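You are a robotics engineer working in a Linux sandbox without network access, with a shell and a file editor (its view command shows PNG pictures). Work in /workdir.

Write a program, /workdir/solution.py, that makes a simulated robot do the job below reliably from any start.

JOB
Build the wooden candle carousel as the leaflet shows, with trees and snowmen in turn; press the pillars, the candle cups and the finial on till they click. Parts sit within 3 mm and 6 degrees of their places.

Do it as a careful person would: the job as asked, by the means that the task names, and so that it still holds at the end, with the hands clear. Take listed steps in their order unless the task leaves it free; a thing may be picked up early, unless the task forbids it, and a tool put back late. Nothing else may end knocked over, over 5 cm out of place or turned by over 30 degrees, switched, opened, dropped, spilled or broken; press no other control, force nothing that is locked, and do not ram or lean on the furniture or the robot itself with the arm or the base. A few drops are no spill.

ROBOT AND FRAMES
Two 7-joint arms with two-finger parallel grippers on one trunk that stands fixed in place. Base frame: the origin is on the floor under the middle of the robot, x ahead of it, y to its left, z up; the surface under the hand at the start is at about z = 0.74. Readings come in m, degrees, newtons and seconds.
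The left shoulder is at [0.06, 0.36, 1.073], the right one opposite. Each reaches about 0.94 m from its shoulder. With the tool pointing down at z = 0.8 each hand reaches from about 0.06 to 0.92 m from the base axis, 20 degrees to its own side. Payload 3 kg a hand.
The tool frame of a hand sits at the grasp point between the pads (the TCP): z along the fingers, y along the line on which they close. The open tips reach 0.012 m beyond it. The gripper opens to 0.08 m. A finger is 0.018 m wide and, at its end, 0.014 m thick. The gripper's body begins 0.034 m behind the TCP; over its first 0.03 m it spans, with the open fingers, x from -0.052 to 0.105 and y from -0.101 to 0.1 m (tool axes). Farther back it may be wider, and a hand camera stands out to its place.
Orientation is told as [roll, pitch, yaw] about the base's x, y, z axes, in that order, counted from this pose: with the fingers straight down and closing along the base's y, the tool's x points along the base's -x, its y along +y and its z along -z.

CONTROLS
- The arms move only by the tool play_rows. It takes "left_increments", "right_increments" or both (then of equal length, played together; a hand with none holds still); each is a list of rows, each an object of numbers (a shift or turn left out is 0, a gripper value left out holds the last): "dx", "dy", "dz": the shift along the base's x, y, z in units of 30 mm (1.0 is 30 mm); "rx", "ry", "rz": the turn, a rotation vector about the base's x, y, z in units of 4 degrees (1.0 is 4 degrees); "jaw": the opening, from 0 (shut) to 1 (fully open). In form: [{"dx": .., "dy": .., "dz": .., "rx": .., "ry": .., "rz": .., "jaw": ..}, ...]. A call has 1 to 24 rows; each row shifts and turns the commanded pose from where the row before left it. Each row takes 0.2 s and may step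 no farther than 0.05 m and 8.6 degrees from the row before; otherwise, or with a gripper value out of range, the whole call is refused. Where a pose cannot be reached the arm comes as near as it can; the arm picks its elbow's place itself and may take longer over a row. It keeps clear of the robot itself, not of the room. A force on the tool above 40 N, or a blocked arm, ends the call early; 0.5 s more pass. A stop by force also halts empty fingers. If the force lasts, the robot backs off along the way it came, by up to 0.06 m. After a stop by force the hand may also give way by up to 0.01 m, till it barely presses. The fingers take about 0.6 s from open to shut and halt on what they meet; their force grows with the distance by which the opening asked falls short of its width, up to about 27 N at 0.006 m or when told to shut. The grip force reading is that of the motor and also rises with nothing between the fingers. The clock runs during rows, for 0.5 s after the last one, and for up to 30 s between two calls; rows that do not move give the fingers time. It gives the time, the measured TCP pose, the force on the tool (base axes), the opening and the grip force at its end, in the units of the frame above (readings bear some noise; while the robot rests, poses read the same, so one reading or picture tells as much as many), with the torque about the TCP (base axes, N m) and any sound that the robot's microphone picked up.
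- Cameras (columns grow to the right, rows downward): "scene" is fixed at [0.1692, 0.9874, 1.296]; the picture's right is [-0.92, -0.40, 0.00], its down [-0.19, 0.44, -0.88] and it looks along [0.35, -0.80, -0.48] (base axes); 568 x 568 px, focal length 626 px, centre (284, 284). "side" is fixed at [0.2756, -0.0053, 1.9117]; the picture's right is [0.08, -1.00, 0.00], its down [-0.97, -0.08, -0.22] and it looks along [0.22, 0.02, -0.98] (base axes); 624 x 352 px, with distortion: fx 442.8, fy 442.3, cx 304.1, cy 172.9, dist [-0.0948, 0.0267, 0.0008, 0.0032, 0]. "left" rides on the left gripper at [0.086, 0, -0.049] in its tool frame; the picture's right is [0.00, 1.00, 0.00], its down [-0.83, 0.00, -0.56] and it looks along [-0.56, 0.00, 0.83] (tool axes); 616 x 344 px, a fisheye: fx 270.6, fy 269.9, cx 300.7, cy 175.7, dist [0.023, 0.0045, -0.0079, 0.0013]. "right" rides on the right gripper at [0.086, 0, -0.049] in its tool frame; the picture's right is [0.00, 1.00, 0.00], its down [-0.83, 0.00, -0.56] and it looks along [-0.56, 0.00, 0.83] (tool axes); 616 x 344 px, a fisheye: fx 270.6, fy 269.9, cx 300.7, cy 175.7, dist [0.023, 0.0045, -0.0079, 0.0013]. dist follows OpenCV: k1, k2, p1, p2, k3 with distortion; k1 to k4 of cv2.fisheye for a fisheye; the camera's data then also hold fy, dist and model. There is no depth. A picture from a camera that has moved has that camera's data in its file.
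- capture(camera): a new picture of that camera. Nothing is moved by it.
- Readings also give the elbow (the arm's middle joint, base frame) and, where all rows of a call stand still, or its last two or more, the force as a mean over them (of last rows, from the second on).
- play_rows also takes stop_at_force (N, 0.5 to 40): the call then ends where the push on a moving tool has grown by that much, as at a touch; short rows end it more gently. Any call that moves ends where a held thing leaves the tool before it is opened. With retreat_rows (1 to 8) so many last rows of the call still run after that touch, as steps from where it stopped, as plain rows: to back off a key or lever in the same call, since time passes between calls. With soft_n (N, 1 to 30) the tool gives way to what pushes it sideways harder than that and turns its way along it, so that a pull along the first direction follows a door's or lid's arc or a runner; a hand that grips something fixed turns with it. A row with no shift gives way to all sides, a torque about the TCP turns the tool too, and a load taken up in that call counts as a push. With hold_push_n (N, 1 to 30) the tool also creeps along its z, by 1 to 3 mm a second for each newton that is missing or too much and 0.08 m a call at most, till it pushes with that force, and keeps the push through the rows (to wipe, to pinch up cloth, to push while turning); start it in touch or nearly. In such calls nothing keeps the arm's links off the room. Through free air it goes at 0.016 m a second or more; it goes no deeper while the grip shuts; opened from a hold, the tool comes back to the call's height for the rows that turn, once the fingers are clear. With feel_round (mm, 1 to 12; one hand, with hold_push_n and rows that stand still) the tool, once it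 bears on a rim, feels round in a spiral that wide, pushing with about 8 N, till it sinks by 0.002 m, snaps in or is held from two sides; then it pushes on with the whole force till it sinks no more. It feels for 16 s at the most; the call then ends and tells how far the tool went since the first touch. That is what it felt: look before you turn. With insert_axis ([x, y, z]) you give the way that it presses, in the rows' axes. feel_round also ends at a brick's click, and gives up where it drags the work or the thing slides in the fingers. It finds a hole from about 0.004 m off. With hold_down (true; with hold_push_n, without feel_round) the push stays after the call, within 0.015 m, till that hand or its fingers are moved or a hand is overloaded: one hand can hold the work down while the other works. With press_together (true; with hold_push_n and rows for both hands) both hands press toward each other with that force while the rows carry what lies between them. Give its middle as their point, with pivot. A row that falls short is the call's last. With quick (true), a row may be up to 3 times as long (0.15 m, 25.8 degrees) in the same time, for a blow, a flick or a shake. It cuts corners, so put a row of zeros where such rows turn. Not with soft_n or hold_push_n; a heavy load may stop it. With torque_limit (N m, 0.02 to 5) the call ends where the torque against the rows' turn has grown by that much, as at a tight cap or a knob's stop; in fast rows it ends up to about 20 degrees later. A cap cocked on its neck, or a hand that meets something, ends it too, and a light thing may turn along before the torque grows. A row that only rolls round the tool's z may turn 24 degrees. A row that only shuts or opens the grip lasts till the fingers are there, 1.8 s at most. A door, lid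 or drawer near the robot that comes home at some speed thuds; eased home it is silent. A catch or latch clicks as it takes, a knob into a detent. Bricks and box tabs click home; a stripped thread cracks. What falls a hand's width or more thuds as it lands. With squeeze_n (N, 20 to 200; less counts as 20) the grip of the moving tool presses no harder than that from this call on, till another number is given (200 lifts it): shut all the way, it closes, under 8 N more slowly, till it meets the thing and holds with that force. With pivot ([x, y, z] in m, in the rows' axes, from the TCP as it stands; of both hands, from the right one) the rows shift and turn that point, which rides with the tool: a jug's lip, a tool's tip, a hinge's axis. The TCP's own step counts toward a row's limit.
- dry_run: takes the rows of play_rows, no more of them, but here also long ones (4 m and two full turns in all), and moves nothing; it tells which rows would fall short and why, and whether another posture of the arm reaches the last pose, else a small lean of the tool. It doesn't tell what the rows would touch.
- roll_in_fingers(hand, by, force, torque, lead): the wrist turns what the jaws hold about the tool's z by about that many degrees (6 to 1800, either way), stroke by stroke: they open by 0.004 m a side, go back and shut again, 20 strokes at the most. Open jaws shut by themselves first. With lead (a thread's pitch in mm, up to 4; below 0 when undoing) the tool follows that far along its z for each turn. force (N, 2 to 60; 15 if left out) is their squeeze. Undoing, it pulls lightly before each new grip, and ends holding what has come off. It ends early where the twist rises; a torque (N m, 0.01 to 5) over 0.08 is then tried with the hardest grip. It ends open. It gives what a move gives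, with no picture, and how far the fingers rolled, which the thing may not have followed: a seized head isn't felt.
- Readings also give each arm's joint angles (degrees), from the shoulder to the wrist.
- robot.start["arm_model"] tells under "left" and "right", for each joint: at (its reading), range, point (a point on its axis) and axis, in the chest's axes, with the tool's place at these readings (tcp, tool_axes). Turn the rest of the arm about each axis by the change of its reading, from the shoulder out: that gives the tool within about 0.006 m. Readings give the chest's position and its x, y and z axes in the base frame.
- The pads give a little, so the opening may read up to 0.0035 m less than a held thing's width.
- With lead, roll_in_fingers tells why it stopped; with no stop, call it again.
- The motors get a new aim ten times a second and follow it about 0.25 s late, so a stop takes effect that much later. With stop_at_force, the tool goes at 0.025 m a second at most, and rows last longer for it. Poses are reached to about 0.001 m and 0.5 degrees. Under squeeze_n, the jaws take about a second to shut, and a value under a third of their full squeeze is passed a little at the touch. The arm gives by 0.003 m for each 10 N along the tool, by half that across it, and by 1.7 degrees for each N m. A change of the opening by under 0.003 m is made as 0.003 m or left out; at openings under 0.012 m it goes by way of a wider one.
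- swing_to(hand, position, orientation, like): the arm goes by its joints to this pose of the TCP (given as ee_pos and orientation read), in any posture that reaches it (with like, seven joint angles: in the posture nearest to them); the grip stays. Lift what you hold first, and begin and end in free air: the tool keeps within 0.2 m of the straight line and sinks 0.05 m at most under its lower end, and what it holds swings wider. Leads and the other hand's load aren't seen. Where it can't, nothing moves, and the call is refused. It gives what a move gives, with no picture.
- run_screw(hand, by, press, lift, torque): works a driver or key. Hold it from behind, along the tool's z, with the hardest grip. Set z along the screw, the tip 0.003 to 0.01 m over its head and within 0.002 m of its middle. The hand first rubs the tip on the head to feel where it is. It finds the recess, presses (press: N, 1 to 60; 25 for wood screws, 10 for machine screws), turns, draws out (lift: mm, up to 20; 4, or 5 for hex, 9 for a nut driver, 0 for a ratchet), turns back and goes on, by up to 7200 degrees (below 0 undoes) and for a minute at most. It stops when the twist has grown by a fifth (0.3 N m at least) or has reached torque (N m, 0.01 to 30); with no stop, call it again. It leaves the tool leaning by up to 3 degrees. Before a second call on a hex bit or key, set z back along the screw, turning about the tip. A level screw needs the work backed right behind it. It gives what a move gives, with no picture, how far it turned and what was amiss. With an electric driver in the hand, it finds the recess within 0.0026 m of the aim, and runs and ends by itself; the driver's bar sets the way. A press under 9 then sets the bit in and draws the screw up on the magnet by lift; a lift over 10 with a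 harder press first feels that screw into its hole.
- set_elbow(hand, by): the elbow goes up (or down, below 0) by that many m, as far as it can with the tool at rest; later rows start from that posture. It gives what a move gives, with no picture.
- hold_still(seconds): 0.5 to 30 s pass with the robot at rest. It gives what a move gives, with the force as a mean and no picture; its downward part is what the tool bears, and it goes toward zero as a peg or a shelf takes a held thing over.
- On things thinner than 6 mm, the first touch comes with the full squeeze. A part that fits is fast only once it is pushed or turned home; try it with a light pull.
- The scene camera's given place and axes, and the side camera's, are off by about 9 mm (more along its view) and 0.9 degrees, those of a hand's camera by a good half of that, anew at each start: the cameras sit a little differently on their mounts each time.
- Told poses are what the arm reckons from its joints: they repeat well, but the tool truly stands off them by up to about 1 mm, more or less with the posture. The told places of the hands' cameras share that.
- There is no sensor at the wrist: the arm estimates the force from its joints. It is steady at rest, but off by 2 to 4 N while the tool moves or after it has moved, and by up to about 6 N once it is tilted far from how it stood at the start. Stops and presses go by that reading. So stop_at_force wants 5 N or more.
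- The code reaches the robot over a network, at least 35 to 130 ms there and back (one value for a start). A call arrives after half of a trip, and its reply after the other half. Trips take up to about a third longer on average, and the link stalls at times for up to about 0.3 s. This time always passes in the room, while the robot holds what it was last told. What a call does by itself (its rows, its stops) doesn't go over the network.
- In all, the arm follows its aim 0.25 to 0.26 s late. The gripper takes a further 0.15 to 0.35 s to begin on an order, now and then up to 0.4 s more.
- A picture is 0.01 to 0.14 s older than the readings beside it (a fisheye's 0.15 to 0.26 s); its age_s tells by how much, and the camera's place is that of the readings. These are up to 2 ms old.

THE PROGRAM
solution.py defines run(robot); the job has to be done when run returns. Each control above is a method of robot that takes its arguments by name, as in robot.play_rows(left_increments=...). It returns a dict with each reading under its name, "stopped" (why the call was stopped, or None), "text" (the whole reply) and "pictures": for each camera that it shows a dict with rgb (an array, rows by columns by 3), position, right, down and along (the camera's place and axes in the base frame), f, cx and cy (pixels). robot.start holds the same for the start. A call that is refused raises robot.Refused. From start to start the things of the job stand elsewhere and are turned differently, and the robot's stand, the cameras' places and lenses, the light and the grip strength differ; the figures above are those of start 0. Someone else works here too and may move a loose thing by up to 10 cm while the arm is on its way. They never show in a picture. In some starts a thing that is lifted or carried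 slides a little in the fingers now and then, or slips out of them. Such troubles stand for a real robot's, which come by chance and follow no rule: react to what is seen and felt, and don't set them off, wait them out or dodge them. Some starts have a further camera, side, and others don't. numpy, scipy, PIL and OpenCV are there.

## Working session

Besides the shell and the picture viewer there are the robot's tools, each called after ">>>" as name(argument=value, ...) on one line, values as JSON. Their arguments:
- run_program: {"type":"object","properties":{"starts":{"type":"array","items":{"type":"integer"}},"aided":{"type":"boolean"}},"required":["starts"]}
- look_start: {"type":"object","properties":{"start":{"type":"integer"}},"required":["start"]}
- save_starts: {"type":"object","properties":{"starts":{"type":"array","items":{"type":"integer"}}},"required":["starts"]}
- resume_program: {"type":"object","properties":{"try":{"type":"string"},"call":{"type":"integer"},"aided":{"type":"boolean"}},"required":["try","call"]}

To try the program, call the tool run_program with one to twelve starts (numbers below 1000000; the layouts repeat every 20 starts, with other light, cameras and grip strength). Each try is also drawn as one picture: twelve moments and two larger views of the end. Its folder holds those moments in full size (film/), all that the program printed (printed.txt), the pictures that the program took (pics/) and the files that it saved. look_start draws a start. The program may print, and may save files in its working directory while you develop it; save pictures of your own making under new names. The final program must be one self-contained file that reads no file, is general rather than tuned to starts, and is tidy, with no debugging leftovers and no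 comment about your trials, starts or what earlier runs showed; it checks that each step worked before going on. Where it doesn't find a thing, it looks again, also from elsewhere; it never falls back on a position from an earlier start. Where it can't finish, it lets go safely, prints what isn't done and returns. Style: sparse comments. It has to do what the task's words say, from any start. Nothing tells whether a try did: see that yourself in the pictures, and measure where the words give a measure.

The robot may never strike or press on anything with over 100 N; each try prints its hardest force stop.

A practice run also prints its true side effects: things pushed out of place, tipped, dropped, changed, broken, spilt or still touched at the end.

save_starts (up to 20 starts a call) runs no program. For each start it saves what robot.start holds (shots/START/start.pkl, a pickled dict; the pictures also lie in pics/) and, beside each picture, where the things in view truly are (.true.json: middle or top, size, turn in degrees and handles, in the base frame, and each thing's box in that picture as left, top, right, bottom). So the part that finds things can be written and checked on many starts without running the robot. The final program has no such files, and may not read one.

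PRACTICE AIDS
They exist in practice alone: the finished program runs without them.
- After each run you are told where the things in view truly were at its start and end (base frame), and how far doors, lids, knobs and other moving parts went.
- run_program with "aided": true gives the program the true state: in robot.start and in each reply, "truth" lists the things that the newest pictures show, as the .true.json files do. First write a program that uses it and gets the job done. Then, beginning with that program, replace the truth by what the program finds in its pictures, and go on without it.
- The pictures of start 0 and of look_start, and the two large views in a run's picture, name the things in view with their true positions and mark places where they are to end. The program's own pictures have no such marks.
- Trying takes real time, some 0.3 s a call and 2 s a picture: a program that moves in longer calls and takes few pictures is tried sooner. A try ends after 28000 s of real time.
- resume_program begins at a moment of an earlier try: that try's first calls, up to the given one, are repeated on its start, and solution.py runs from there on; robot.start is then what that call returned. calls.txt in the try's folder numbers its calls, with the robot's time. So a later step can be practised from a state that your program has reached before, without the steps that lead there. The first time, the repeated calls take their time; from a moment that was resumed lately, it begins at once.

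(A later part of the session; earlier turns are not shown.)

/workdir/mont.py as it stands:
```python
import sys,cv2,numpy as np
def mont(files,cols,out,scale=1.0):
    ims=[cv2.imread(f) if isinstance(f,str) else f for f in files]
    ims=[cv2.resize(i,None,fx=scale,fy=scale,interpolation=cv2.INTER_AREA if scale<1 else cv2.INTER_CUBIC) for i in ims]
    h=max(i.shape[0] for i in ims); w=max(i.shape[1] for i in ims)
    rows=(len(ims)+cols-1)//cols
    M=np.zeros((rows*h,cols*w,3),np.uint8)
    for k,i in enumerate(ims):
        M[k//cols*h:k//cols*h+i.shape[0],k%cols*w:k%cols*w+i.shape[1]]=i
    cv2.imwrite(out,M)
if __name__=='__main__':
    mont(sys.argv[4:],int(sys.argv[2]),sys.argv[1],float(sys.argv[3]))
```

>>> run_program(starts=[100,101,102,103,104,105,106,107,108,109])

```text
start 100: the program ran to its end; ended at 45 s after 25 calls; force stops 0; side effects: none; picture: runs/006_start100/film.png
truly, at the start (base frame, m): carousel base middle [0.538, 0.014, 0.761], turned -95.0 degrees; carousel turntable middle [0.634, 0.27, 0.835], turned 33.0 degrees; wooden snowman middle [0.337, -0.073, 0.77], turned -56.0 degrees; red candle middle [0.524, -0.174, 0.779], turned -96.0 degrees; wooden fir tree middle [0.346, -0.311, 0.771], turned 138.0 degrees; red candle middle [0.518, -0.234, 0.779], turned -96.0 degrees; wooden snowman middle [0.685, -0.229, 0.77], turned 179.0 degrees; red candle middle [0.512, -0.293, 0.779], turned -96.0 degrees; wooden fir tree middle [0.686, -0.359, 0.771], turned 129.0 degrees; red candle middle [0.506, -0.353, 0.779], turned -96.0 degrees; carousel top frame middle [0.656, 0.484, 0.751], turned -122.0 degrees; carousel fan middle [0.402, 0.396, 0.757], turned 39.0 degrees; carousel pillar middle [0.587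, -0.18, 0.81], turned -96.0 degrees; candle cup middle [0.332, -0.179, 0.754], turned 172.0 degrees; carousel pillar middle [0.581, -0.24, 0.81], turned -96.0 degrees; candle cup middle [0.447, -0.188, 0.754], turned 2.0 degrees
truly, at the end (base frame, m): carousel base middle [0.538, 0.014, 0.761], turned -95.0 degrees; carousel turntable middle [0.634, 0.27, 0.835], turned 33.0 degrees; wooden snowman middle [0.337, -0.073, 0.77], turned -56.0 degrees; red candle middle [0.524, -0.174, 0.779], turned -96.0 degrees; wooden fir tree middle [0.346, -0.311, 0.771], turned 138.0 degrees; red candle middle [0.518, -0.234, 0.779], turned -96.0 degrees; wooden snowman middle [0.685, -0.229, 0.77], turned 179.0 degrees; red candle middle [0.512, -0.293, 0.779], turned -96.0 degrees; wooden fir tree middle [0.686, -0.359, 0.771], turned 129.0 degrees; red candle middle [0.506, -0.353, 0.779], turned -96.0 degrees; carousel top frame middle [0.656, 0.484, 0.751], turned -122.0 degrees; carousel fan middle [0.402, 0.396, 0.757], turned 39.0 degrees; carousel pillar middle [0.587, -0.18, 0.81], turned -96.0 degrees; candle cup middle [0.332, -0.179, 0.754], turned 172.0 degrees; carousel pillar middle [0.581, -0.24, 0.81], turned -96.0 degrees; candle cup middle [0.447, -0.188, 0.754], turned 2.0 degrees
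left [28.7, -9.1, 5.1, 121.6, 0.9, 67.5, 33.5] [0.084, 0.3391, 1.398] None []
right [-0.9, -43.7, 0.1, 150.5, -0.1, 73.0, -1.0] [-0.0992, -0.3569, 1.3578] None []
left [2.2, -53.7, -37.7, 141.8, -29.4, 86.0, -20.1] [-0.1541, 0.419, 1.3131] None []
right [-1.7, -26.7, -1.2, 141.5, -0.9, 75.0, -2.2] [-0.008, -0.3599, 1.3919] None []
right [6.2, 4.2, -2.9, 109.5, -5.0, 67.5, -74.6] [0.1651, -0.3528, 1.3822] None []
right [15.8, 25.5, -3.1, 80.8, 6.9, 98.0, 12.2] [0.2641, -0.3069, 1.3229] None []
right [27.1, 13.1, -5.7, 100.6, 17.7, 67.0, 84.6] [0.1989, -0.2978, 1.3619] None []
right [32.3, -9.4, 2.2, 125.3, 6.2, 72.4, 32.0] [0.0839, -0.3411, 1.3981] None []
right [5.7, -56.1, -39.5, 141.5, -31.6, 87.7, -17.8] [-0.1601, -0.4348, 1.302] None []
left [17.8, -21.3, -38.9, 132.3, -17.9, 80.1, -12.0] [0.0241, 0.4259, 1.3911] None []
left [26.3, 8.2, -40.6, 107.3, 0.4, 66.1, -94.2] [0.18, 0.361, 1.3771] None []
left [35.3, 29.4, -47.6, 85.6, 16.1, 99.0, -14.0] [0.261, 0.2922, 1.321] None []
left [64.7, 6.1, -56.1, 112.6, 21.4, 68.3, 70.0] [0.156, 0.317, 1.3821] None []
left [69.2, -26.9, -42.7, 134.8, -13.2, 74.9, 35.5] [0.081, 0.4628, 1.3821] None []
left [30.4, -76.1, -46.8, 138.5, -47.4, 105.2, 0.3] [-0.1632, 0.56, 1.2039] None []

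start 101: the program ran to its end; ended at 45 s after 25 calls; force stops 0; side effects: none; picture: runs/006_start101/film.png
truly, at the start (base frame, m): carousel base middle [0.622, 0.134, 0.761], turned -95.0 degrees; carousel turntable middle [0.717, 0.369, 0.835], turned -119.0 degrees; wooden snowman middle [0.469, 0.221, 0.77], turned 20.0 degrees; red candle middle [0.583, -0.041, 0.779], turned -84.0 degrees; wooden fir tree middle [0.462, -0.287, 0.771], turned 155.0 degrees; red candle middle [0.59, -0.101, 0.779], turned -84.0 degrees; wooden snowman middle [0.453, 0.008, 0.77], turned 153.0 degrees; red candle middle [0.596, -0.16, 0.779], turned -84.0 degrees; wooden fir tree middle [0.733, -0.332, 0.771], turned -59.0 degrees; red candle middle [0.603, -0.22, 0.779], turned -84.0 degrees; carousel top frame middle [0.872, 0.556, 0.751], turned 33.0 degrees; carousel fan middle [0.482, 0.405, 0.757], turned -168.0 degrees; carousel pillar middle [0.647, -0.034, 0.81], turned -84.0 degrees; candle cup middle [0.549, -0.288, 0.754], turned -161.0 degrees; carousel pillar middle [0.653, -0.094, 0.81], turned -84.0 degrees; candle cup middle [0.429, -0.354, 0.754], turned -112.0 degrees
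truly, at the end (base frame, m): carousel base middle [0.622, 0.134, 0.761], turned -95.0 degrees; carousel turntable middle [0.717, 0.369, 0.835], turned -119.0 degrees; wooden snowman middle [0.469, 0.221, 0.77], turned 20.0 degrees; red candle middle [0.583, -0.041, 0.779], turned -84.0 degrees; wooden fir tree middle [0.462, -0.287, 0.771], turned 155.0 degrees; red candle middle [0.59, -0.101, 0.779], turned -84.0 degrees; wooden snowman middle [0.453, 0.008, 0.77], turned 153.0 degrees; red candle middle [0.596, -0.16, 0.779], turned -84.0 degrees; wooden fir tree middle [0.733, -0.332, 0.771], turned -59.0 degrees; red candle middle [0.603, -0.22, 0.779], turned -84.0 degrees; carousel top frame middle [0.872, 0.556, 0.751], turned 33.0 degrees; carousel fan middle [0.482, 0.405, 0.757], turned -168.0 degrees; carousel pillar middle [0.647, -0.034, 0.81], turned -84.0 degrees; candle cup middle [0.549, -0.288, 0.754], turned -161.0 degrees; carousel pillar middle [0.653, -0.094, 0.81], turned -84.0 degrees; candle cup middle [0.429, -0.354, 0.754], turned -112.0 degrees
left [11.5, 12.3, 6.3, 95.3, -1.4, 72.4, 18.1] [0.2029, 0.322, 1.364] None []
right [2.6, -3.0, -0.9, 114.8, 0.0, 68.1, 1.7] [0.126, -0.358, 1.3931] None []
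left [-14.8, -45.4, -26.8, 142.8, -19.0, 79.9, -30.8] [-0.117, 0.3522, 1.347] None []
right [0.4, -26.8, -2.9, 141.5, -1.8, 75.0, -1.6] [-0.0089, -0.3651, 1.3919] None []
right [8.1, 4.2, -4.9, 109.6, -4.7, 67.3, -74.9] [0.1649, -0.3519, 1.382] None []
right [17.3, 25.9, -5.0, 80.3, 7.3, 98.4, 11.7] [0.2638, -0.304, 1.3221] None []
right [28.7, 13.2, -7.6, 100.4, 18.4, 67.4, 84.1] [0.1981, -0.2972, 1.362] None []
right [34.1, -9.5, 0.6, 125.4, 5.8, 72.3, 32.3] [0.0839, -0.343, 1.3981] None []
right [7.7, -57.0, -40.4, 141.1, -32.7, 88.9, -16.5] [-0.1619, -0.4439, 1.2979] None []
left [-5.0, -17.3, -18.5, 132.8, -11.1, 77.9, -18.3] [0.039, 0.3839, 1.3981] None []
left [3.0, 6.8, -16.0, 106.9, -3.4, 66.5, -91.5] [0.1771, 0.377, 1.377] None []
left [14.3, 23.4, -19.8, 85.5, 5.4, 97.5, -6.2] [0.2569, 0.3381, 1.332] None []
left [27.9, 3.7, -17.9, 112.7, 17.4, 67.2, 72.7] [0.1592, 0.336, 1.383] None []
left [36.0, -19.7, -13.4, 135.0, -0.5, 73.3, 24.1] [0.0459, 0.3941, 1.3981] None []
left [9.0, -57.6, -40.9, 141.0, -33.5, 89.4, -15.4] [-0.162, 0.45, 1.2951] None []

start 102: the program ran to its end; ended at 43 s after 25 calls; force stops 0; side effects: none; picture: runs/006_start102/film.png
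truly, at the start (base frame, m): carousel base middle [0.603, 0.183, 0.761], turned 4.0 degrees; carousel turntable middle [0.652, 0.387, 0.835], turned -171.0 degrees; wooden snowman middle [0.413, 0.149, 0.77], turned 173.0 degrees; red candle middle [0.578, -0.01, 0.779], turned -90.0 degrees; wooden fir tree middle [0.525, -0.033, 0.771], turned 3.0 degrees; red candle middle [0.578, -0.07, 0.779], turned -90.0 degrees; wooden snowman middle [0.469, -0.193, 0.77], turned 156.0 degrees; red candle middle [0.578, -0.13, 0.779], turned -90.0 degrees; wooden fir tree middle [0.468, -0.13, 0.771], turned 85.0 degrees; red candle middle [0.578, -0.19, 0.779], turned -90.0 degrees; carousel top frame middle [0.761, 0.559, 0.751], turned -93.0 degrees; carousel fan middle [0.435, 0.583, 0.757], turned 147.0 degrees; carousel pillar middle [0.642, -0.01, 0.81], turned -90.0 degrees; candle cup middle [0.428, 0.059, 0.754], turned -174.0 degrees; carousel pillar middle [0.642, -0.07, 0.81], turned -90.0 degrees; candle cup middle [0.459, -0.002, 0.754], turned 151.0 degrees
truly, at the end (base frame, m): carousel base middle [0.603, 0.183, 0.761], turned 4.0 degrees; carousel turntable middle [0.652, 0.387, 0.835], turned -171.0 degrees; wooden snowman middle [0.413, 0.149, 0.77], turned 173.0 degrees; red candle middle [0.578, -0.01, 0.779], turned -90.0 degrees; wooden fir tree middle [0.525, -0.033, 0.771], turned 3.0 degrees; red candle middle [0.578, -0.07, 0.779], turned -90.0 degrees; wooden snowman middle [0.469, -0.193, 0.77], turned 156.0 degrees; red candle middle [0.578, -0.13, 0.779], turned -90.0 degrees; wooden fir tree middle [0.468, -0.13, 0.771], turned 85.0 degrees; red candle middle [0.578, -0.19, 0.779], turned -90.0 degrees; carousel top frame middle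 [0.761, 0.559, 0.751], turned -93.0 degrees; carousel fan middle [0.435, 0.583, 0.757], turned 147.0 degrees; carousel pillar middle [0.642, -0.01, 0.81], turned -90.0 degrees; candle cup middle [0.428, 0.059, 0.754], turned -174.0 degrees; carousel pillar middle [0.642, -0.07, 0.81], turned -90.0 degrees; candle cup middle [0.459, -0.002, 0.754], turned 151.0 degrees
left [4.6, 5.4, 4.8, 104.5, -0.5, 70.1, 9.7] [0.17, 0.3442, 1.3801] None []
right [10.8, -17.0, 6.5, 129.5, 2.0, 67.3, 16.2] [0.0438, -0.3531, 1.3989] None []
left [-17.9, -44.7, -24.6, 143.2, -17.3, 79.3, -32.6] [-0.111, 0.3409, 1.35] None []
right [3.1, -26.7, -5.5, 141.4, -2.7, 75.1, -0.7] [-0.0082, -0.3718, 1.392] None []
right [10.9, 4.1, -7.7, 109.9, -4.8, 67.0, -75.0] [0.164, -0.3509, 1.3819] None []
right [19.4, 26.0, -7.7, 80.2, 8.2, 98.4, 11.2] [0.264, -0.2998, 1.321] None []
right [31.1, 13.3, -10.1, 100.5, 19.0, 67.2, 83.8] [0.198, -0.2938, 1.362] None []
right [36.5, -9.2, -1.8, 125.1, 5.5, 72.7, 32.7] [0.0859, -0.344, 1.398] None []
right [10.5, -59.1, -41.8, 140.9, -34.6, 90.3, -14.2] [-0.1649, -0.4581, 1.2879] None []
left [-8.5, -17.1, -15.2, 133.0, -10.3, 77.6, -19.1] [0.0399, 0.379, 1.3979] None []
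left [-0.3, 6.5, -12.5, 107.2, -4.0, 66.2, -91.0] [0.176, 0.378, 1.378] None []
left [9.1, 22.6, -13.2, 85.9, 3.2, 97.2, -4.7] [0.256, 0.3482, 1.3339] None []
left [21.4, 3.8, -11.3, 112.6, 17.2, 67.4, 73.1] [0.1599, 0.338, 1.3831] None []
left [31.1, -19.5, -8.8, 135.2, 1.0, 73.2, 22.9] [0.042, 0.3859, 1.3981] None []
left [5.4, -55.6, -39.4, 141.4, -31.2, 87.6, -17.9] [-0.1591, 0.433, 1.3042] None []

start 103: the program ran to its end; ended at 45 s after 25 calls; force stops 0; side effects: none; picture: runs/006_start103/film.png
truly, at the start (base frame, m): carousel base middle [0.612, 0.144, 0.761], turned 83.0 degrees; carousel turntable middle [0.64, 0.328, 0.835], turned -87.0 degrees; wooden snowman middle [0.483, -0.35, 0.77], turned -59.0 degrees; red candle middle [0.573, -0.038, 0.779], turned -89.0 degrees; wooden fir tree middle [0.781, -0.087, 0.771], turned -36.0 degrees; red candle middle [0.574, -0.098, 0.779], turned -89.0 degrees; wooden snowman middle [0.366, 0.142, 0.77], turned 61.0 degrees; red candle middle [0.575, -0.158, 0.779], turned -89.0 degrees; wooden fir tree middle [0.734, -0.237, 0.771], turned 107.0 degrees; red candle middle [0.577, -0.218, 0.779], turned -89.0 degrees; carousel top frame middle [0.749, 0.535, 0.751], turned 50.0 degrees; carousel fan middle [0.449, 0.564, 0.757], turned -108.0 degrees; carousel pillar middle [0.637, -0.037, 0.81], turned -89.0 degrees; candle cup middle [0.451, -0.08, 0.754], turned 36.0 degrees; carousel pillar middle [0.638, -0.097, 0.81], turned -89.0 degrees; candle cup middle [0.435, -0.221, 0.754], turned 104.0 degrees
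truly, at the end (base frame, m): carousel base middle [0.612, 0.144, 0.761], turned 83.0 degrees; carousel turntable middle [0.64, 0.328, 0.835], turned -87.0 degrees; wooden snowman middle [0.483, -0.35, 0.77], turned -59.0 degrees; red candle middle [0.573, -0.038, 0.779], turned -89.0 degrees; wooden fir tree middle [0.781, -0.087, 0.771], turned -36.0 degrees; red candle middle [0.574, -0.098, 0.779], turned -89.0 degrees; wooden snowman middle [0.366, 0.142, 0.77], turned 61.0 degrees; red candle middle [0.575, -0.158, 0.779], turned -89.0 degrees; wooden fir tree middle [0.734, -0.237, 0.771], turned 107.0 degrees; red candle middle [0.577, -0.218, 0.779], turned -89.0 degrees; carousel top frame middle [0.749, 0.535, 0.751], turned 50.0 degrees; carousel fan middle [0.449, 0.564, 0.757], turned -108.0 degrees; carousel pillar middle [0.637, -0.037, 0.81], turned -89.0 degrees; candle cup middle [0.451, -0.08, 0.754], turned 36.0 degrees; carousel pillar middle [0.638, -0.097, 0.81], turned -89.0 degrees; candle cup middle [0.435, -0.221, 0.754], turned 104.0 degrees
left [11.3, -13.7, 7.3, 126.3, 1.9, 67.3, 17.7] [0.0629, 0.349, 1.3991] None []
right [13.5, 3.3, 4.5, 107.2, -0.4, 69.4, 18.0] [0.156, -0.3301, 1.3839] None []
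left [-10.4, -47.2, -29.7, 142.6, -21.6, 81.2, -28.1] [-0.1282, 0.367, 1.34] None []
right [4.2, -26.9, -6.3, 141.5, -3.1, 75.1, -0.2] [-0.009, -0.374, 1.3919] None []
right [12.0, 4.3, -8.8, 109.6, -4.7, 67.5, -74.9] [0.1649, -0.3501, 1.382] None []
right [20.2, 26.0, -8.7, 80.2, 8.7, 98.7, 11.0] [0.263, -0.299, 1.3211] None []
right [32.0, 13.4, -11.1, 100.5, 19.4, 67.4, 83.4] [0.1969, -0.293, 1.362] None []
right [37.6, -9.5, -2.8, 125.4, 5.5, 72.3, 32.7] [0.0859, -0.3449, 1.3979] None []
right [11.4, -60.0, -42.2, 141.0, -35.2, 90.8, -14.0] [-0.168, -0.4619, 1.284] None []
left [0.1, -17.9, -23.3, 132.7, -12.6, 78.3, -17.1] [0.035, 0.393, 1.397] None []
left [8.2, 6.7, -21.3, 107.3, -3.1, 66.2, -92.0] [0.176, 0.374, 1.3779] None []
left [18.0, 23.9, -24.5, 85.7, 6.9, 97.8, -7.4] [0.2578, 0.3319, 1.3321] None []
left [32.5, 4.0, -22.8, 112.4, 17.9, 67.9, 72.1] [0.1601, 0.334, 1.3828] None []
left [40.8, -20.2, -17.7, 135.0, -2.0, 73.7, 25.1] [0.049, 0.4021, 1.3969] None []
left [13.3, -60.9, -42.8, 140.5, -36.4, 92.0, -12.2] [-0.167, 0.4709, 1.28] None []

start 104: the program ran to its end; ended at 44 s after 25 calls; force stops 0; side effects: none; picture: runs/006_start104/film.png
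truly, at the start (base frame, m): carousel base middle [0.602, 0.12, 0.761], turned -79.0 degrees; carousel turntable middle [0.668, 0.372, 0.835], turned -91.0 degrees; wooden snowman middle [0.377, -0.073, 0.77], turned -15.0 degrees; red candle middle [0.57, -0.072, 0.779], turned -88.0 degrees; wooden fir tree middle [0.403, -0.161, 0.771], turned 178.0 degrees; red candle middle [0.572, -0.132, 0.779], turned -88.0 degrees; wooden snowman middle [0.37, -0.249, 0.77], turned 178.0 degrees; red candle middle [0.574, -0.192, 0.779], turned -88.0 degrees; wooden fir tree middle [0.372, -0.34, 0.771], turned 126.0 degrees; red candle middle [0.576, -0.252, 0.779], turned -88.0 degrees; carousel top frame middle [0.777, 0.512, 0.751], turned 103.0 degrees; carousel fan middle [0.494, 0.509, 0.757], turned -95.0 degrees; carousel pillar middle [0.634, -0.07, 0.81], turned -88.0 degrees; candle cup middle [0.706, -0.136, 0.754], turned 47.0 degrees; carousel pillar middle [0.636, -0.13, 0.81], turned -88.0 degrees; candle cup middle [0.497, -0.17, 0.754], turned 134.0 degrees
truly, at the end (base frame, m): carousel base middle [0.602, 0.12, 0.761], turned -79.0 degrees; carousel turntable middle [0.668, 0.372, 0.835], turned -91.0 degrees; wooden snowman middle [0.377, -0.073, 0.77], turned -15.0 degrees; red candle middle [0.57, -0.072, 0.779], turned -88.0 degrees; wooden fir tree middle [0.403, -0.161, 0.771], turned 178.0 degrees; red candle middle [0.572, -0.132, 0.779], turned -88.0 degrees; wooden snowman middle [0.37, -0.249, 0.77], turned 178.0 degrees; red candle middle [0.574, -0.192, 0.779], turned -88.0 degrees; wooden fir tree middle [0.372, -0.34, 0.771], turned 126.0 degrees; red candle middle [0.576, -0.252, 0.779], turned -88.0 degrees; carousel top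 frame middle [0.777, 0.512, 0.751], turned 103.0 degrees; carousel fan middle [0.494, 0.509, 0.757], turned -95.0 degrees; carousel pillar middle [0.634, -0.07, 0.81], turned -88.0 degrees; candle cup middle [0.706, -0.136, 0.754], turned 47.0 degrees; carousel pillar middle [0.636, -0.13, 0.81], turned -88.0 degrees; candle cup middle [0.497, -0.17, 0.754], turned 134.0 degrees
left [6.5, 2.3, 3.1, 108.4, -0.1, 69.3, 9.7] [0.1541, 0.345, 1.385] None []
right [-0.2, -18.8, 3.9, 131.3, 1.4, 67.3, 3.0] [0.036, -0.354, 1.3989] None []
left [-16.1, -45.4, -25.8, 143.1, -18.1, 79.7, -31.6] [-0.1159, 0.3471, 1.348] None []
right [-2.6, -26.6, -0.2, 141.5, -0.5, 75.0, -2.7] [-0.0067, -0.357, 1.3931] None []
right [5.1, 4.3, -1.8, 109.6, -5.0, 67.5, -74.7] [0.1659, -0.353, 1.382] None []
right [15.2, 25.9, -2.2, 80.3, 6.4, 98.2, 12.6] [0.2651, -0.3079, 1.321] None []
right [26.1, 13.1, -4.7, 100.7, 17.9, 66.8, 84.4] [0.199, -0.2991, 1.362] None []
right [31.4, -9.3, 3.1, 125.4, 6.6, 72.2, 32.0] [0.083, -0.341, 1.3981] None []
right [5.1, -55.5, -38.8, 141.7, -31.3, 87.3, -17.8] [-0.159, -0.431, 1.3048] None []
left [-6.5, -17.0, -17.0, 132.7, -10.7, 78.0, -18.5] [0.04, 0.3821, 1.3981] None []
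left [1.6, 6.7, -14.4, 107.0, -3.6, 66.4, -91.2] [0.1772, 0.3771, 1.377] None []
left [10.6, 22.9, -15.1, 85.6, 4.1, 97.3, -5.0] [0.257, 0.3448, 1.3329] None []
left [23.4, 3.9, -13.2, 112.4, 17.0, 67.2, 73.1] [0.1609, 0.337, 1.383] None []
left [33.0, -19.5, -10.5, 135.0, 0.4, 73.3, 23.0] [0.044, 0.388, 1.398] None []
left [7.5, -56.6, -40.3, 141.1, -32.6, 88.6, -16.7] [-0.16, 0.4429, 1.2991] None []

start 105: the program ran to its end; ended at 46 s after 25 calls; force stops 0; side effects: none; picture: runs/006_start105/film.png
truly, at the start (base frame, m): carousel base middle [0.462, 0.222, 0.761], turned -79.0 degrees; carousel turntable middle [0.617, 0.432, 0.835], turned 78.0 degrees; wooden snowman middle [0.36, -0.086, 0.77], turned 102.0 degrees; red candle middle [0.528, -0.005, 0.779], turned -86.0 degrees; wooden fir tree middle [0.406, 0.032, 0.771], turned -162.0 degrees; red candle middle [0.532, -0.065, 0.779], turned -86.0 degrees; wooden snowman middle [0.392, -0.025, 0.77], turned -149.0 degrees; red candle middle [0.537, -0.125, 0.779], turned -86.0 degrees; wooden fir tree middle [0.469, 0.006, 0.771], turned 48.0 degrees; red candle middle [0.541, -0.185, 0.779], turned -86.0 degrees; carousel top frame middle [0.697, 0.624, 0.751], turned 11.0 degrees; carousel fan middle [0.381, 0.588, 0.757], turned 21.0 degrees; carousel pillar middle [0.592, -0.001, 0.81], turned -86.0 degrees; candle cup middle [0.332, 0.043, 0.754], turned -9.0 degrees; carousel pillar middle [0.596, -0.061, 0.81], turned -86.0 degrees; candle cup middle [0.449, -0.197, 0.754], turned 61.0 degrees
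truly, at the end (base frame, m): carousel base middle [0.462, 0.222, 0.761], turned -79.0 degrees; carousel turntable middle [0.617, 0.432, 0.835], turned 78.0 degrees; wooden snowman middle [0.36, -0.086, 0.77], turned 102.0 degrees; red candle middle [0.528, -0.005, 0.779], turned -86.0 degrees; wooden fir tree middle [0.406, 0.032, 0.771], turned -162.0 degrees; red candle middle [0.532, -0.065, 0.779], turned -86.0 degrees; wooden snowman middle [0.392, -0.025, 0.77], turned -149.0 degrees; red candle middle [0.537, -0.125, 0.779], turned -86.0 degrees; wooden fir tree middle [0.469, 0.006, 0.771], turned 48.0 degrees; red candle middle [0.541, -0.185, 0.779], turned -86.0 degrees; carousel top frame middle [0.697, 0.624, 0.751], turned 11.0 degrees; carousel fan middle [0.381, 0.588, 0.757], turned 21.0 degrees; carousel pillar middle [0.592, -0.001, 0.81], turned -86.0 degrees; candle cup middle [0.332, 0.043, 0.754], turned -9.0 degrees; carousel pillar middle [0.596, -0.061, 0.81], turned -86.0 degrees; candle cup middle [0.449, -0.197, 0.754], turned 61.0 degrees
left [1.2, -30.7, 4.4, 141.5, 2.4, 69.0, 4.1] [-0.0309, 0.3549, 1.387] None []
right [17.0, 4.3, 4.6, 105.8, -0.4, 69.8, 21.6] [0.159, -0.323, 1.3819] None []
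left [-16.1, -45.2, -25.8, 143.1, -18.3, 79.7, -31.5] [-0.1151, 0.3469, 1.3479] None []
right [5.9, -26.7, -7.7, 141.3, -3.8, 75.4, 0.4] [-0.0079, -0.3781, 1.3919] None []
right [13.7, 4.2, -10.5, 109.7, -4.6, 67.2, -74.9] [0.165, -0.3497, 1.382] None []
right [21.5, 26.0, -10.3, 80.6, 9.1, 98.4, 10.4] [0.2622, -0.2959, 1.3221] None []
right [33.6, 13.3, -12.8, 100.6, 19.6, 67.4, 83.4] [0.196, -0.2921, 1.362] None []
right [43.9, -9.5, -8.8, 125.3, 4.3, 72.3, 33.6] [0.089, -0.349, 1.398] None []
right [12.8, -61.1, -42.7, 140.8, -36.3, 91.8, -12.7] [-0.1688, -0.4691, 1.279] None []
left [-6.5, -17.2, -17.0, 132.9, -10.7, 77.7, -18.6] [0.039, 0.382, 1.3979] None []
left [1.6, 6.5, -14.4, 107.2, -3.8, 66.4, -91.0] [0.1761, 0.377, 1.378] None []
left [10.6, 22.6, -15.1, 86.1, 3.8, 97.1, -5.1] [0.2559, 0.345, 1.3339] None []
left [23.2, 3.8, -13.1, 112.5, 17.2, 67.5, 72.8] [0.1599, 0.337, 1.3829] None []
left [32.7, -19.5, -10.2, 135.1, 0.4, 73.4, 23.1] [0.0439, 0.388, 1.3981] None []
left [7.3, -56.6, -40.0, 141.3, -32.5, 88.4, -16.5] [-0.1609, 0.4421, 1.3] None []

start 106: the program ran to its end; ended at 46 s after 25 calls; force stops 0; side effects: none; picture: runs/006_start106/film.png
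truly, at the start (base frame, m): carousel base middle [0.423, 0.133, 0.761], turned 80.0 degrees; carousel turntable middle [0.633, 0.142, 0.835], turned -18.0 degrees; wooden snowman middle [0.436, -0.095, 0.77], turned 32.0 degrees; red candle middle [0.538, -0.058, 0.779], turned -87.0 degrees; wooden fir tree middle [0.512, -0.319, 0.771], turned -75.0 degrees; red candle middle [0.541, -0.117, 0.779], turned -87.0 degrees; wooden snowman middle [0.697, -0.067, 0.77], turned 22.0 degrees; red candle middle [0.544, -0.177, 0.779], turned -87.0 degrees; wooden fir tree middle [0.743, -0.243, 0.771], turned 8.0 degrees; red candle middle [0.547, -0.237, 0.779], turned -87.0 degrees; carousel top frame middle [0.705, 0.514, 0.751], turned 67.0 degrees; carousel fan middle [0.408, 0.531, 0.757], turned -46.0 degrees; carousel pillar middle [0.602, -0.054, 0.81], turned -87.0 degrees; candle cup middle [0.464, -0.21, 0.754], turned -180.0 degrees; carousel pillar middle [0.605, -0.114, 0.81], turned -87.0 degrees; candle cup middle [0.407, -0.229, 0.754], turned 83.0 degrees
truly, at the end (base frame, m): carousel base middle [0.423, 0.133, 0.761], turned 80.0 degrees; carousel turntable middle [0.633, 0.142, 0.835], turned -18.0 degrees; wooden snowman middle [0.436, -0.095, 0.77], turned 32.0 degrees; red candle middle [0.538, -0.058, 0.779], turned -87.0 degrees; wooden fir tree middle [0.512, -0.319, 0.771], turned -75.0 degrees; red candle middle [0.541, -0.117, 0.779], turned -87.0 degrees; wooden snowman middle [0.697, -0.067, 0.77], turned 22.0 degrees; red candle middle [0.544, -0.177, 0.779], turned -87.0 degrees; wooden fir tree middle [0.743, -0.243, 0.771], turned 8.0 degrees; red candle middle [0.547, -0.237, 0.779], turned -87.0 degrees; carousel top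 frame middle [0.705, 0.514, 0.751], turned 67.0 degrees; carousel fan middle [0.408, 0.531, 0.757], turned -46.0 degrees; carousel pillar middle [0.602, -0.054, 0.81], turned -87.0 degrees; candle cup middle [0.464, -0.21, 0.754], turned -180.0 degrees; carousel pillar middle [0.605, -0.114, 0.81], turned -87.0 degrees; candle cup middle [0.407, -0.229, 0.754], turned 83.0 degrees
left [10.7, -2.0, 4.8, 113.6, 0.2, 68.3, 15.4] [0.128, 0.3398, 1.392] None []
right [7.3, -5.8, 4.8, 117.8, 0.6, 67.8, 11.8] [0.1091, -0.347, 1.396] None []
left [-13.1, -46.1, -27.8, 142.9, -20.0, 80.3, -29.7] [-0.1212, 0.3572, 1.3452] None []
right [1.2, -26.6, -3.7, 141.2, -2.0, 75.4, -1.2] [-0.0079, -0.3669, 1.3921] None []
right [9.0, 4.2, -5.7, 109.6, -4.9, 67.6, -74.6] [0.1649, -0.352, 1.382] None []
right [17.8, 25.8, -5.8, 80.3, 7.9, 98.4, 11.6] [0.264, -0.303, 1.3221] None []
right [29.3, 13.3, -8.2, 100.3, 18.6, 67.4, 83.9] [0.199, -0.296, 1.3619] None []
right [34.7, -9.5, -0.1, 125.5, 5.9, 72.2, 32.4] [0.0839, -0.3439, 1.3979] None []
right [8.3, -57.8, -40.7, 141.3, -33.4, 89.1, -15.8] [-0.1641, -0.4471, 1.2941] None []
left [-1.9, -17.6, -21.2, 132.8, -12.1, 78.0, -17.5] [0.0372, 0.389, 1.3968] None []
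left [6.1, 6.9, -19.1, 107.0, -3.2, 66.4, -91.6] [0.1769, 0.3749, 1.3769] None []
left [14.3, 23.3, -19.7, 85.7, 5.4, 97.2, -6.2] [0.2571, 0.339, 1.333] None []
left [27.9, 3.9, -17.9, 112.4, 17.2, 67.4, 72.8] [0.16, 0.3361, 1.383] None []
left [37.8, -19.8, -15.1, 134.9, -0.9, 73.4, 24.4] [0.0479, 0.3971, 1.3972] None []
left [11.2, -59.5, -42.0, 140.8, -35.2, 90.8, -13.9] [-0.166, 0.461, 1.286] None []

start 107: the program ran to its end; ended at 46 s after 25 calls; force stops 0; side effects: none; picture: runs/006_start107/film.png
truly, at the start (base frame, m): carousel base middle [0.605, 0.172, 0.761], turned 93.0 degrees; carousel turntable middle [0.711, 0.374, 0.835], turned 100.0 degrees; wooden snowman middle [0.776, 0.173, 0.77], turned -165.0 degrees; red candle middle [0.593, 0.007, 0.779], turned -89.0 degrees; wooden fir tree middle [0.729, -0.061, 0.771], turned 170.0 degrees; red candle middle [0.594, -0.053, 0.779], turned -89.0 degrees; wooden snowman middle [0.421, 0.015, 0.77], turned 5.0 degrees; red candle middle [0.594, -0.113, 0.779], turned -89.0 degrees; wooden fir tree middle [0.461, 0.101, 0.771], turned 11.0 degrees; red candle middle [0.595, -0.173, 0.779], turned -89.0 degrees; carousel top frame middle [0.706, 0.555, 0.751], turned -27.0 degrees; carousel fan middle [0.47, 0.464, 0.757], turned -167.0 degrees; carousel pillar middle [0.657, 0.008, 0.81], turned -89.0 degrees; candle cup middle [0.504, -0.066, 0.754], turned 52.0 degrees; carousel pillar middle [0.658, -0.052, 0.81], turned -89.0 degrees; candle cup middle [0.477, -0.161, 0.754], turned 82.0 degrees
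truly, at the end (base frame, m): carousel base middle [0.605, 0.172, 0.761], turned 93.0 degrees; carousel turntable middle [0.711, 0.374, 0.835], turned 100.0 degrees; wooden snowman middle [0.776, 0.173, 0.77], turned -165.0 degrees; red candle middle [0.593, 0.007, 0.779], turned -89.0 degrees; wooden fir tree middle [0.729, -0.061, 0.771], turned 170.0 degrees; red candle middle [0.594, -0.053, 0.779], turned -89.0 degrees; wooden snowman middle [0.421, 0.015, 0.77], turned 5.0 degrees; red candle middle [0.594, -0.113, 0.779], turned -89.0 degrees; wooden fir tree middle [0.461, 0.101, 0.771], turned 11.0 degrees; red candle middle [0.595, -0.173, 0.779], turned -89.0 degrees; carousel top frame middle [0.706, 0.555, 0.751], turned -27.0 degrees; carousel fan middle [0.47, 0.464, 0.757], turned -167.0 degrees; carousel pillar middle [0.657, 0.008, 0.81], turned -89.0 degrees; candle cup middle [0.504, -0.066, 0.754], turned 52.0 degrees; carousel pillar middle [0.658, -0.052, 0.81], turned -89.0 degrees; candle cup middle [0.477, -0.161, 0.754], turned 82.0 degrees
left [5.8, -1.6, 4.7, 113.1, 0.1, 68.5, 10.5] [0.1321, 0.3461, 1.3909] None []
right [8.6, 6.2, 4.7, 103.4, -0.5, 70.3, 13.5] [0.1741, -0.3361, 1.3779] None []
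left [-16.2, -45.1, -25.6, 143.0, -18.2, 79.7, -31.5] [-0.1151, 0.346, 1.349] None []
right [1.3, -26.7, -3.7, 141.5, -2.0, 74.9, -1.3] [-0.0079, -0.3671, 1.3921] None []
right [9.0, 4.5, -5.8, 109.3, -4.9, 67.7, -74.7] [0.1658, -0.3518, 1.3819] None []
right [17.9, 26.0, -5.9, 80.2, 7.9, 98.5, 11.6] [0.265, -0.303, 1.321] None []
right [29.6, 13.3, -8.4, 100.5, 18.4, 67.1, 84.1] [0.1979, -0.295, 1.3619] None []
right [34.9, -9.3, -0.2, 125.2, 5.6, 72.5, 32.8] [0.0849, -0.3432, 1.3979] None []
right [8.6, -57.9, -40.9, 141.1, -33.4, 89.2, -15.5] [-0.164, -0.4489, 1.294] None []
left [-6.7, -17.4, -16.8, 133.0, -10.8, 77.8, -18.4] [0.0381, 0.382, 1.398] None []
left [1.6, 6.5, -14.3, 107.3, -3.9, 66.4, -91.1] [0.1758, 0.3768, 1.3781] None []
left [10.6, 22.6, -15.0, 86.1, 3.7, 97.1, -5.2] [0.256, 0.3449, 1.334] None []
left [23.1, 3.7, -12.9, 112.7, 16.9, 67.3, 73.2] [0.16, 0.337, 1.383] None []
left [32.6, -19.7, -10.1, 135.2, 0.6, 73.3, 23.4] [0.0421, 0.3889, 1.3979] None []
left [7.5, -57.0, -40.2, 141.4, -32.7, 88.6, -16.4] [-0.1619, 0.443, 1.2982] None []

start 108: the program ran to its end; ended at 44 s after 25 calls; force stops 0; side effects: none; picture: runs/006_start108/film.png
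truly, at the start (base frame, m): carousel base middle [0.692, 0.177, 0.761], turned -113.0 degrees; carousel turntable middle [0.764, 0.402, 0.835], turned -80.0 degrees; wooden snowman middle [0.565, -0.101, 0.77], turned -91.0 degrees; red candle middle [0.678, -0.01, 0.779], turned -90.0 degrees; wooden fir tree middle [0.833, -0.171, 0.771], turned 172.0 degrees; red candle middle [0.678, -0.07, 0.779], turned -90.0 degrees; wooden snowman middle [0.465, -0.006, 0.77], turned 63.0 degrees; red candle middle [0.678, -0.13, 0.779], turned -90.0 degrees; wooden fir tree middle [0.613, -0.07, 0.771], turned -25.0 degrees; red candle middle [0.678, -0.19, 0.779], turned -90.0 degrees; carousel top frame middle [0.774, 0.64, 0.751], turned -131.0 degrees; carousel fan middle [0.538, 0.554, 0.757], turned 144.0 degrees; carousel pillar middle [0.742, -0.01, 0.81], turned -90.0 degrees; candle cup middle [0.494, 0.058, 0.754], turned -159.0 degrees; carousel pillar middle [0.742, -0.07, 0.81], turned -90.0 degrees; candle cup middle [0.486, -0.069, 0.754], turned 64.0 degrees
truly, at the end (base frame, m): carousel base middle [0.692, 0.177, 0.761], turned -113.0 degrees; carousel turntable middle [0.764, 0.402, 0.835], turned -80.0 degrees; wooden snowman middle [0.565, -0.101, 0.77], turned -91.0 degrees; red candle middle [0.678, -0.01, 0.779], turned -90.0 degrees; wooden fir tree middle [0.833, -0.171, 0.771], turned 172.0 degrees; red candle middle [0.678, -0.07, 0.779], turned -90.0 degrees; wooden snowman middle [0.465, -0.006, 0.77], turned 63.0 degrees; red candle middle [0.678, -0.13, 0.779], turned -90.0 degrees; wooden fir tree middle [0.613, -0.07, 0.771], turned -25.0 degrees; red candle middle [0.678, -0.19, 0.779], turned -90.0 degrees; carousel top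 frame middle [0.774, 0.64, 0.751], turned -131.0 degrees; carousel fan middle [0.538, 0.554, 0.757], turned 144.0 degrees; carousel pillar middle [0.742, -0.01, 0.81], turned -90.0 degrees; candle cup middle [0.494, 0.058, 0.754], turned -159.0 degrees; carousel pillar middle [0.742, -0.07, 0.81], turned -90.0 degrees; candle cup middle [0.486, -0.069, 0.754], turned 64.0 degrees
left [5.9, -10.1, 2.8, 122.7, 0.5, 67.4, 8.4] [0.0851, 0.3529, 1.3991] None []
right [18.5, -11.9, 5.3, 124.6, 1.0, 67.2, 23.3] [0.0721, -0.3482, 1.3991] None []
left [-15.0, -45.4, -26.5, 142.9, -18.8, 79.9, -30.8] [-0.1168, 0.3511, 1.347] None []
right [7.7, -27.2, -9.6, 141.6, -4.4, 75.1, 0.9] [-0.0089, -0.3831, 1.3907] None []
right [15.7, 4.2, -12.6, 109.8, -4.3, 67.1, -75.1] [0.164, -0.3489, 1.382] None []
right [25.4, 26.4, -15.5, 80.5, 11.2, 98.6, 9.3] [0.2611, -0.289, 1.3209] None []
right [38.4, 13.6, -18.1, 100.6, 20.8, 67.5, 82.5] [0.1941, -0.2872, 1.3621] None []
right [44.0, -9.7, -9.0, 125.6, 4.4, 71.9, 33.8] [0.088, -0.35, 1.398] None []
right [14.8, -62.5, -43.4, 140.6, -37.5, 93.0, -11.1] [-0.1701, -0.479, 1.2721] None []
left [-5.3, -17.3, -18.2, 132.9, -11.2, 77.8, -18.3] [0.0391, 0.384, 1.398] None []
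left [2.8, 6.6, -15.7, 107.3, -3.7, 66.0, -91.2] [0.1759, 0.3769, 1.3779] None []
left [11.6, 23.0, -16.4, 85.7, 4.4, 97.3, -5.5] [0.257, 0.3429, 1.3329] None []
left [24.5, 4.0, -14.5, 112.3, 17.2, 67.7, 72.7] [0.161, 0.337, 1.3829] None []
left [34.8, -19.6, -12.2, 135.1, -0.1, 73.3, 23.5] [0.0452, 0.392, 1.398] None []
left [8.9, -57.6, -41.0, 140.9, -33.3, 89.4, -15.6] [-0.162, 0.45, 1.2949] None []

start 109: the program ran to its end; ended at 46 s after 25 calls; force stops 0; side effects: none; picture: runs/006_start109/film.png
truly, at the start (base frame, m): carousel base middle [0.528, 0.055, 0.761], turned 174.0 degrees; carousel turntable middle [0.74, 0.057, 0.835], turned -66.0 degrees; wooden snowman middle [0.527, -0.118, 0.77], turned 55.0 degrees; red candle middle [0.628, -0.11, 0.779], turned -90.0 degrees; wooden fir tree middle [0.592, -0.414, 0.771], turned -138.0 degrees; red candle middle [0.628, -0.17, 0.779], turned -90.0 degrees; wooden snowman middle [0.552, -0.305, 0.77], turned 0.0 degrees; red candle middle [0.628, -0.23, 0.779], turned -90.0 degrees; wooden fir tree middle [0.484, -0.283, 0.771], turned 69.0 degrees; red candle middle [0.628, -0.29, 0.779], turned -90.0 degrees; carousel top frame middle [0.879, 0.378, 0.751], turned 16.0 degrees; carousel fan middle [0.563, 0.53, 0.757], turned -18.0 degrees; carousel pillar middle [0.692, -0.11, 0.81], turned -90.0 degrees; candle cup middle [0.469, -0.184, 0.754], turned 120.0 degrees; carousel pillar middle [0.692, -0.17, 0.81], turned -90.0 degrees; candle cup middle [0.765, -0.111, 0.754], turned 170.0 degrees
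truly, at the end (base frame, m): carousel base middle [0.528, 0.055, 0.761], turned 174.0 degrees; carousel turntable middle [0.74, 0.057, 0.835], turned -66.0 degrees; wooden snowman middle [0.527, -0.118, 0.77], turned 55.0 degrees; red candle middle [0.628, -0.11, 0.779], turned -90.0 degrees; wooden fir tree middle [0.592, -0.414, 0.771], turned -138.0 degrees; red candle middle [0.628, -0.17, 0.779], turned -90.0 degrees; wooden snowman middle [0.552, -0.305, 0.77], turned 0.0 degrees; red candle middle [0.628, -0.23, 0.779], turned -90.0 degrees; wooden fir tree middle [0.484, -0.283, 0.771], turned 69.0 degrees; red candle middle [0.628, -0.29, 0.779], turned -90.0 degrees; carousel top frame middle [0.879, 0.378, 0.751], turned 16.0 degrees; carousel fan middle [0.563, 0.53, 0.757], turned -18.0 degrees; carousel pillar middle [0.692, -0.11, 0.81], turned -90.0 degrees; candle cup middle [0.469, -0.184, 0.754], turned 120.0 degrees; carousel pillar middle [0.692, -0.17, 0.81], turned -90.0 degrees; candle cup middle [0.765, -0.111, 0.754], turned 170.0 degrees
left [16.0, -3.2, 5.2, 115.0, 0.3, 68.2, 21.0] [0.1201, 0.335, 1.393] None []
right [4.8, -11.5, 4.2, 124.2, 0.9, 67.3, 8.5] [0.077, -0.352, 1.3988] None []
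left [-8.8, -48.1, -31.1, 142.7, -22.6, 81.6, -27.4] [-0.132, 0.3731, 1.337] None []
right [0.1, -26.5, -2.8, 141.4, -1.5, 75.3, -1.6] [-0.0081, -0.3639, 1.3929] None []
right [7.9, 4.1, -4.7, 109.9, -4.8, 67.3, -74.6] [0.1649, -0.3523, 1.3821] None []
right [17.2, 25.8, -4.8, 80.5, 7.3, 98.4, 11.9] [0.2639, -0.3039, 1.322] None []
right [28.6, 13.0, -7.2, 100.9, 18.1, 66.7, 84.2] [0.197, -0.2971, 1.3619] None []
right [33.8, -9.4, 0.8, 125.3, 6.0, 72.5, 32.3] [0.084, -0.3429, 1.3979] None []
right [7.1, -57.3, -40.2, 141.6, -32.8, 88.4, -16.6] [-0.1631, -0.442, 1.2971] None []
left [2.2, -18.2, -24.9, 132.8, -13.3, 78.4, -16.3] [0.0342, 0.3961, 1.3969] None []
left [10.0, 6.9, -23.3, 107.4, -2.5, 66.1, -92.1] [0.1771, 0.3719, 1.3782] None []
left [20.3, 24.2, -27.3, 85.9, 7.9, 97.5, -8.0] [0.2578, 0.3271, 1.3312] None []
left [35.6, 4.0, -25.9, 112.8, 18.3, 67.4, 72.1] [0.159, 0.333, 1.383] None []
left [44.5, -20.8, -21.1, 135.2, -3.2, 73.3, 26.4] [0.0519, 0.409, 1.3961] None []
left [15.5, -62.8, -43.7, 140.5, -38.2, 93.2, -10.4] [-0.169, 0.4831, 1.2699] None []
```

```bash
ls /workdir/runs
```

```text
002_start0
003_start7
004_start7
005_start7
006_start100
006_start101
006_start102
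006_start103
006_start104
006_start105
006_start106
006_start107
006_start108
006_start109
```

```bash
cd /workdir; python3 mont.py v/a.jpg 3 1 runs/006_start102/sv_right_?.png runs/006_start102/sv_left_?.png; python3 mont.py v/b.jpg 3 1 runs/006_start10?/sv_right_4.png
```

```text
(no output)
```

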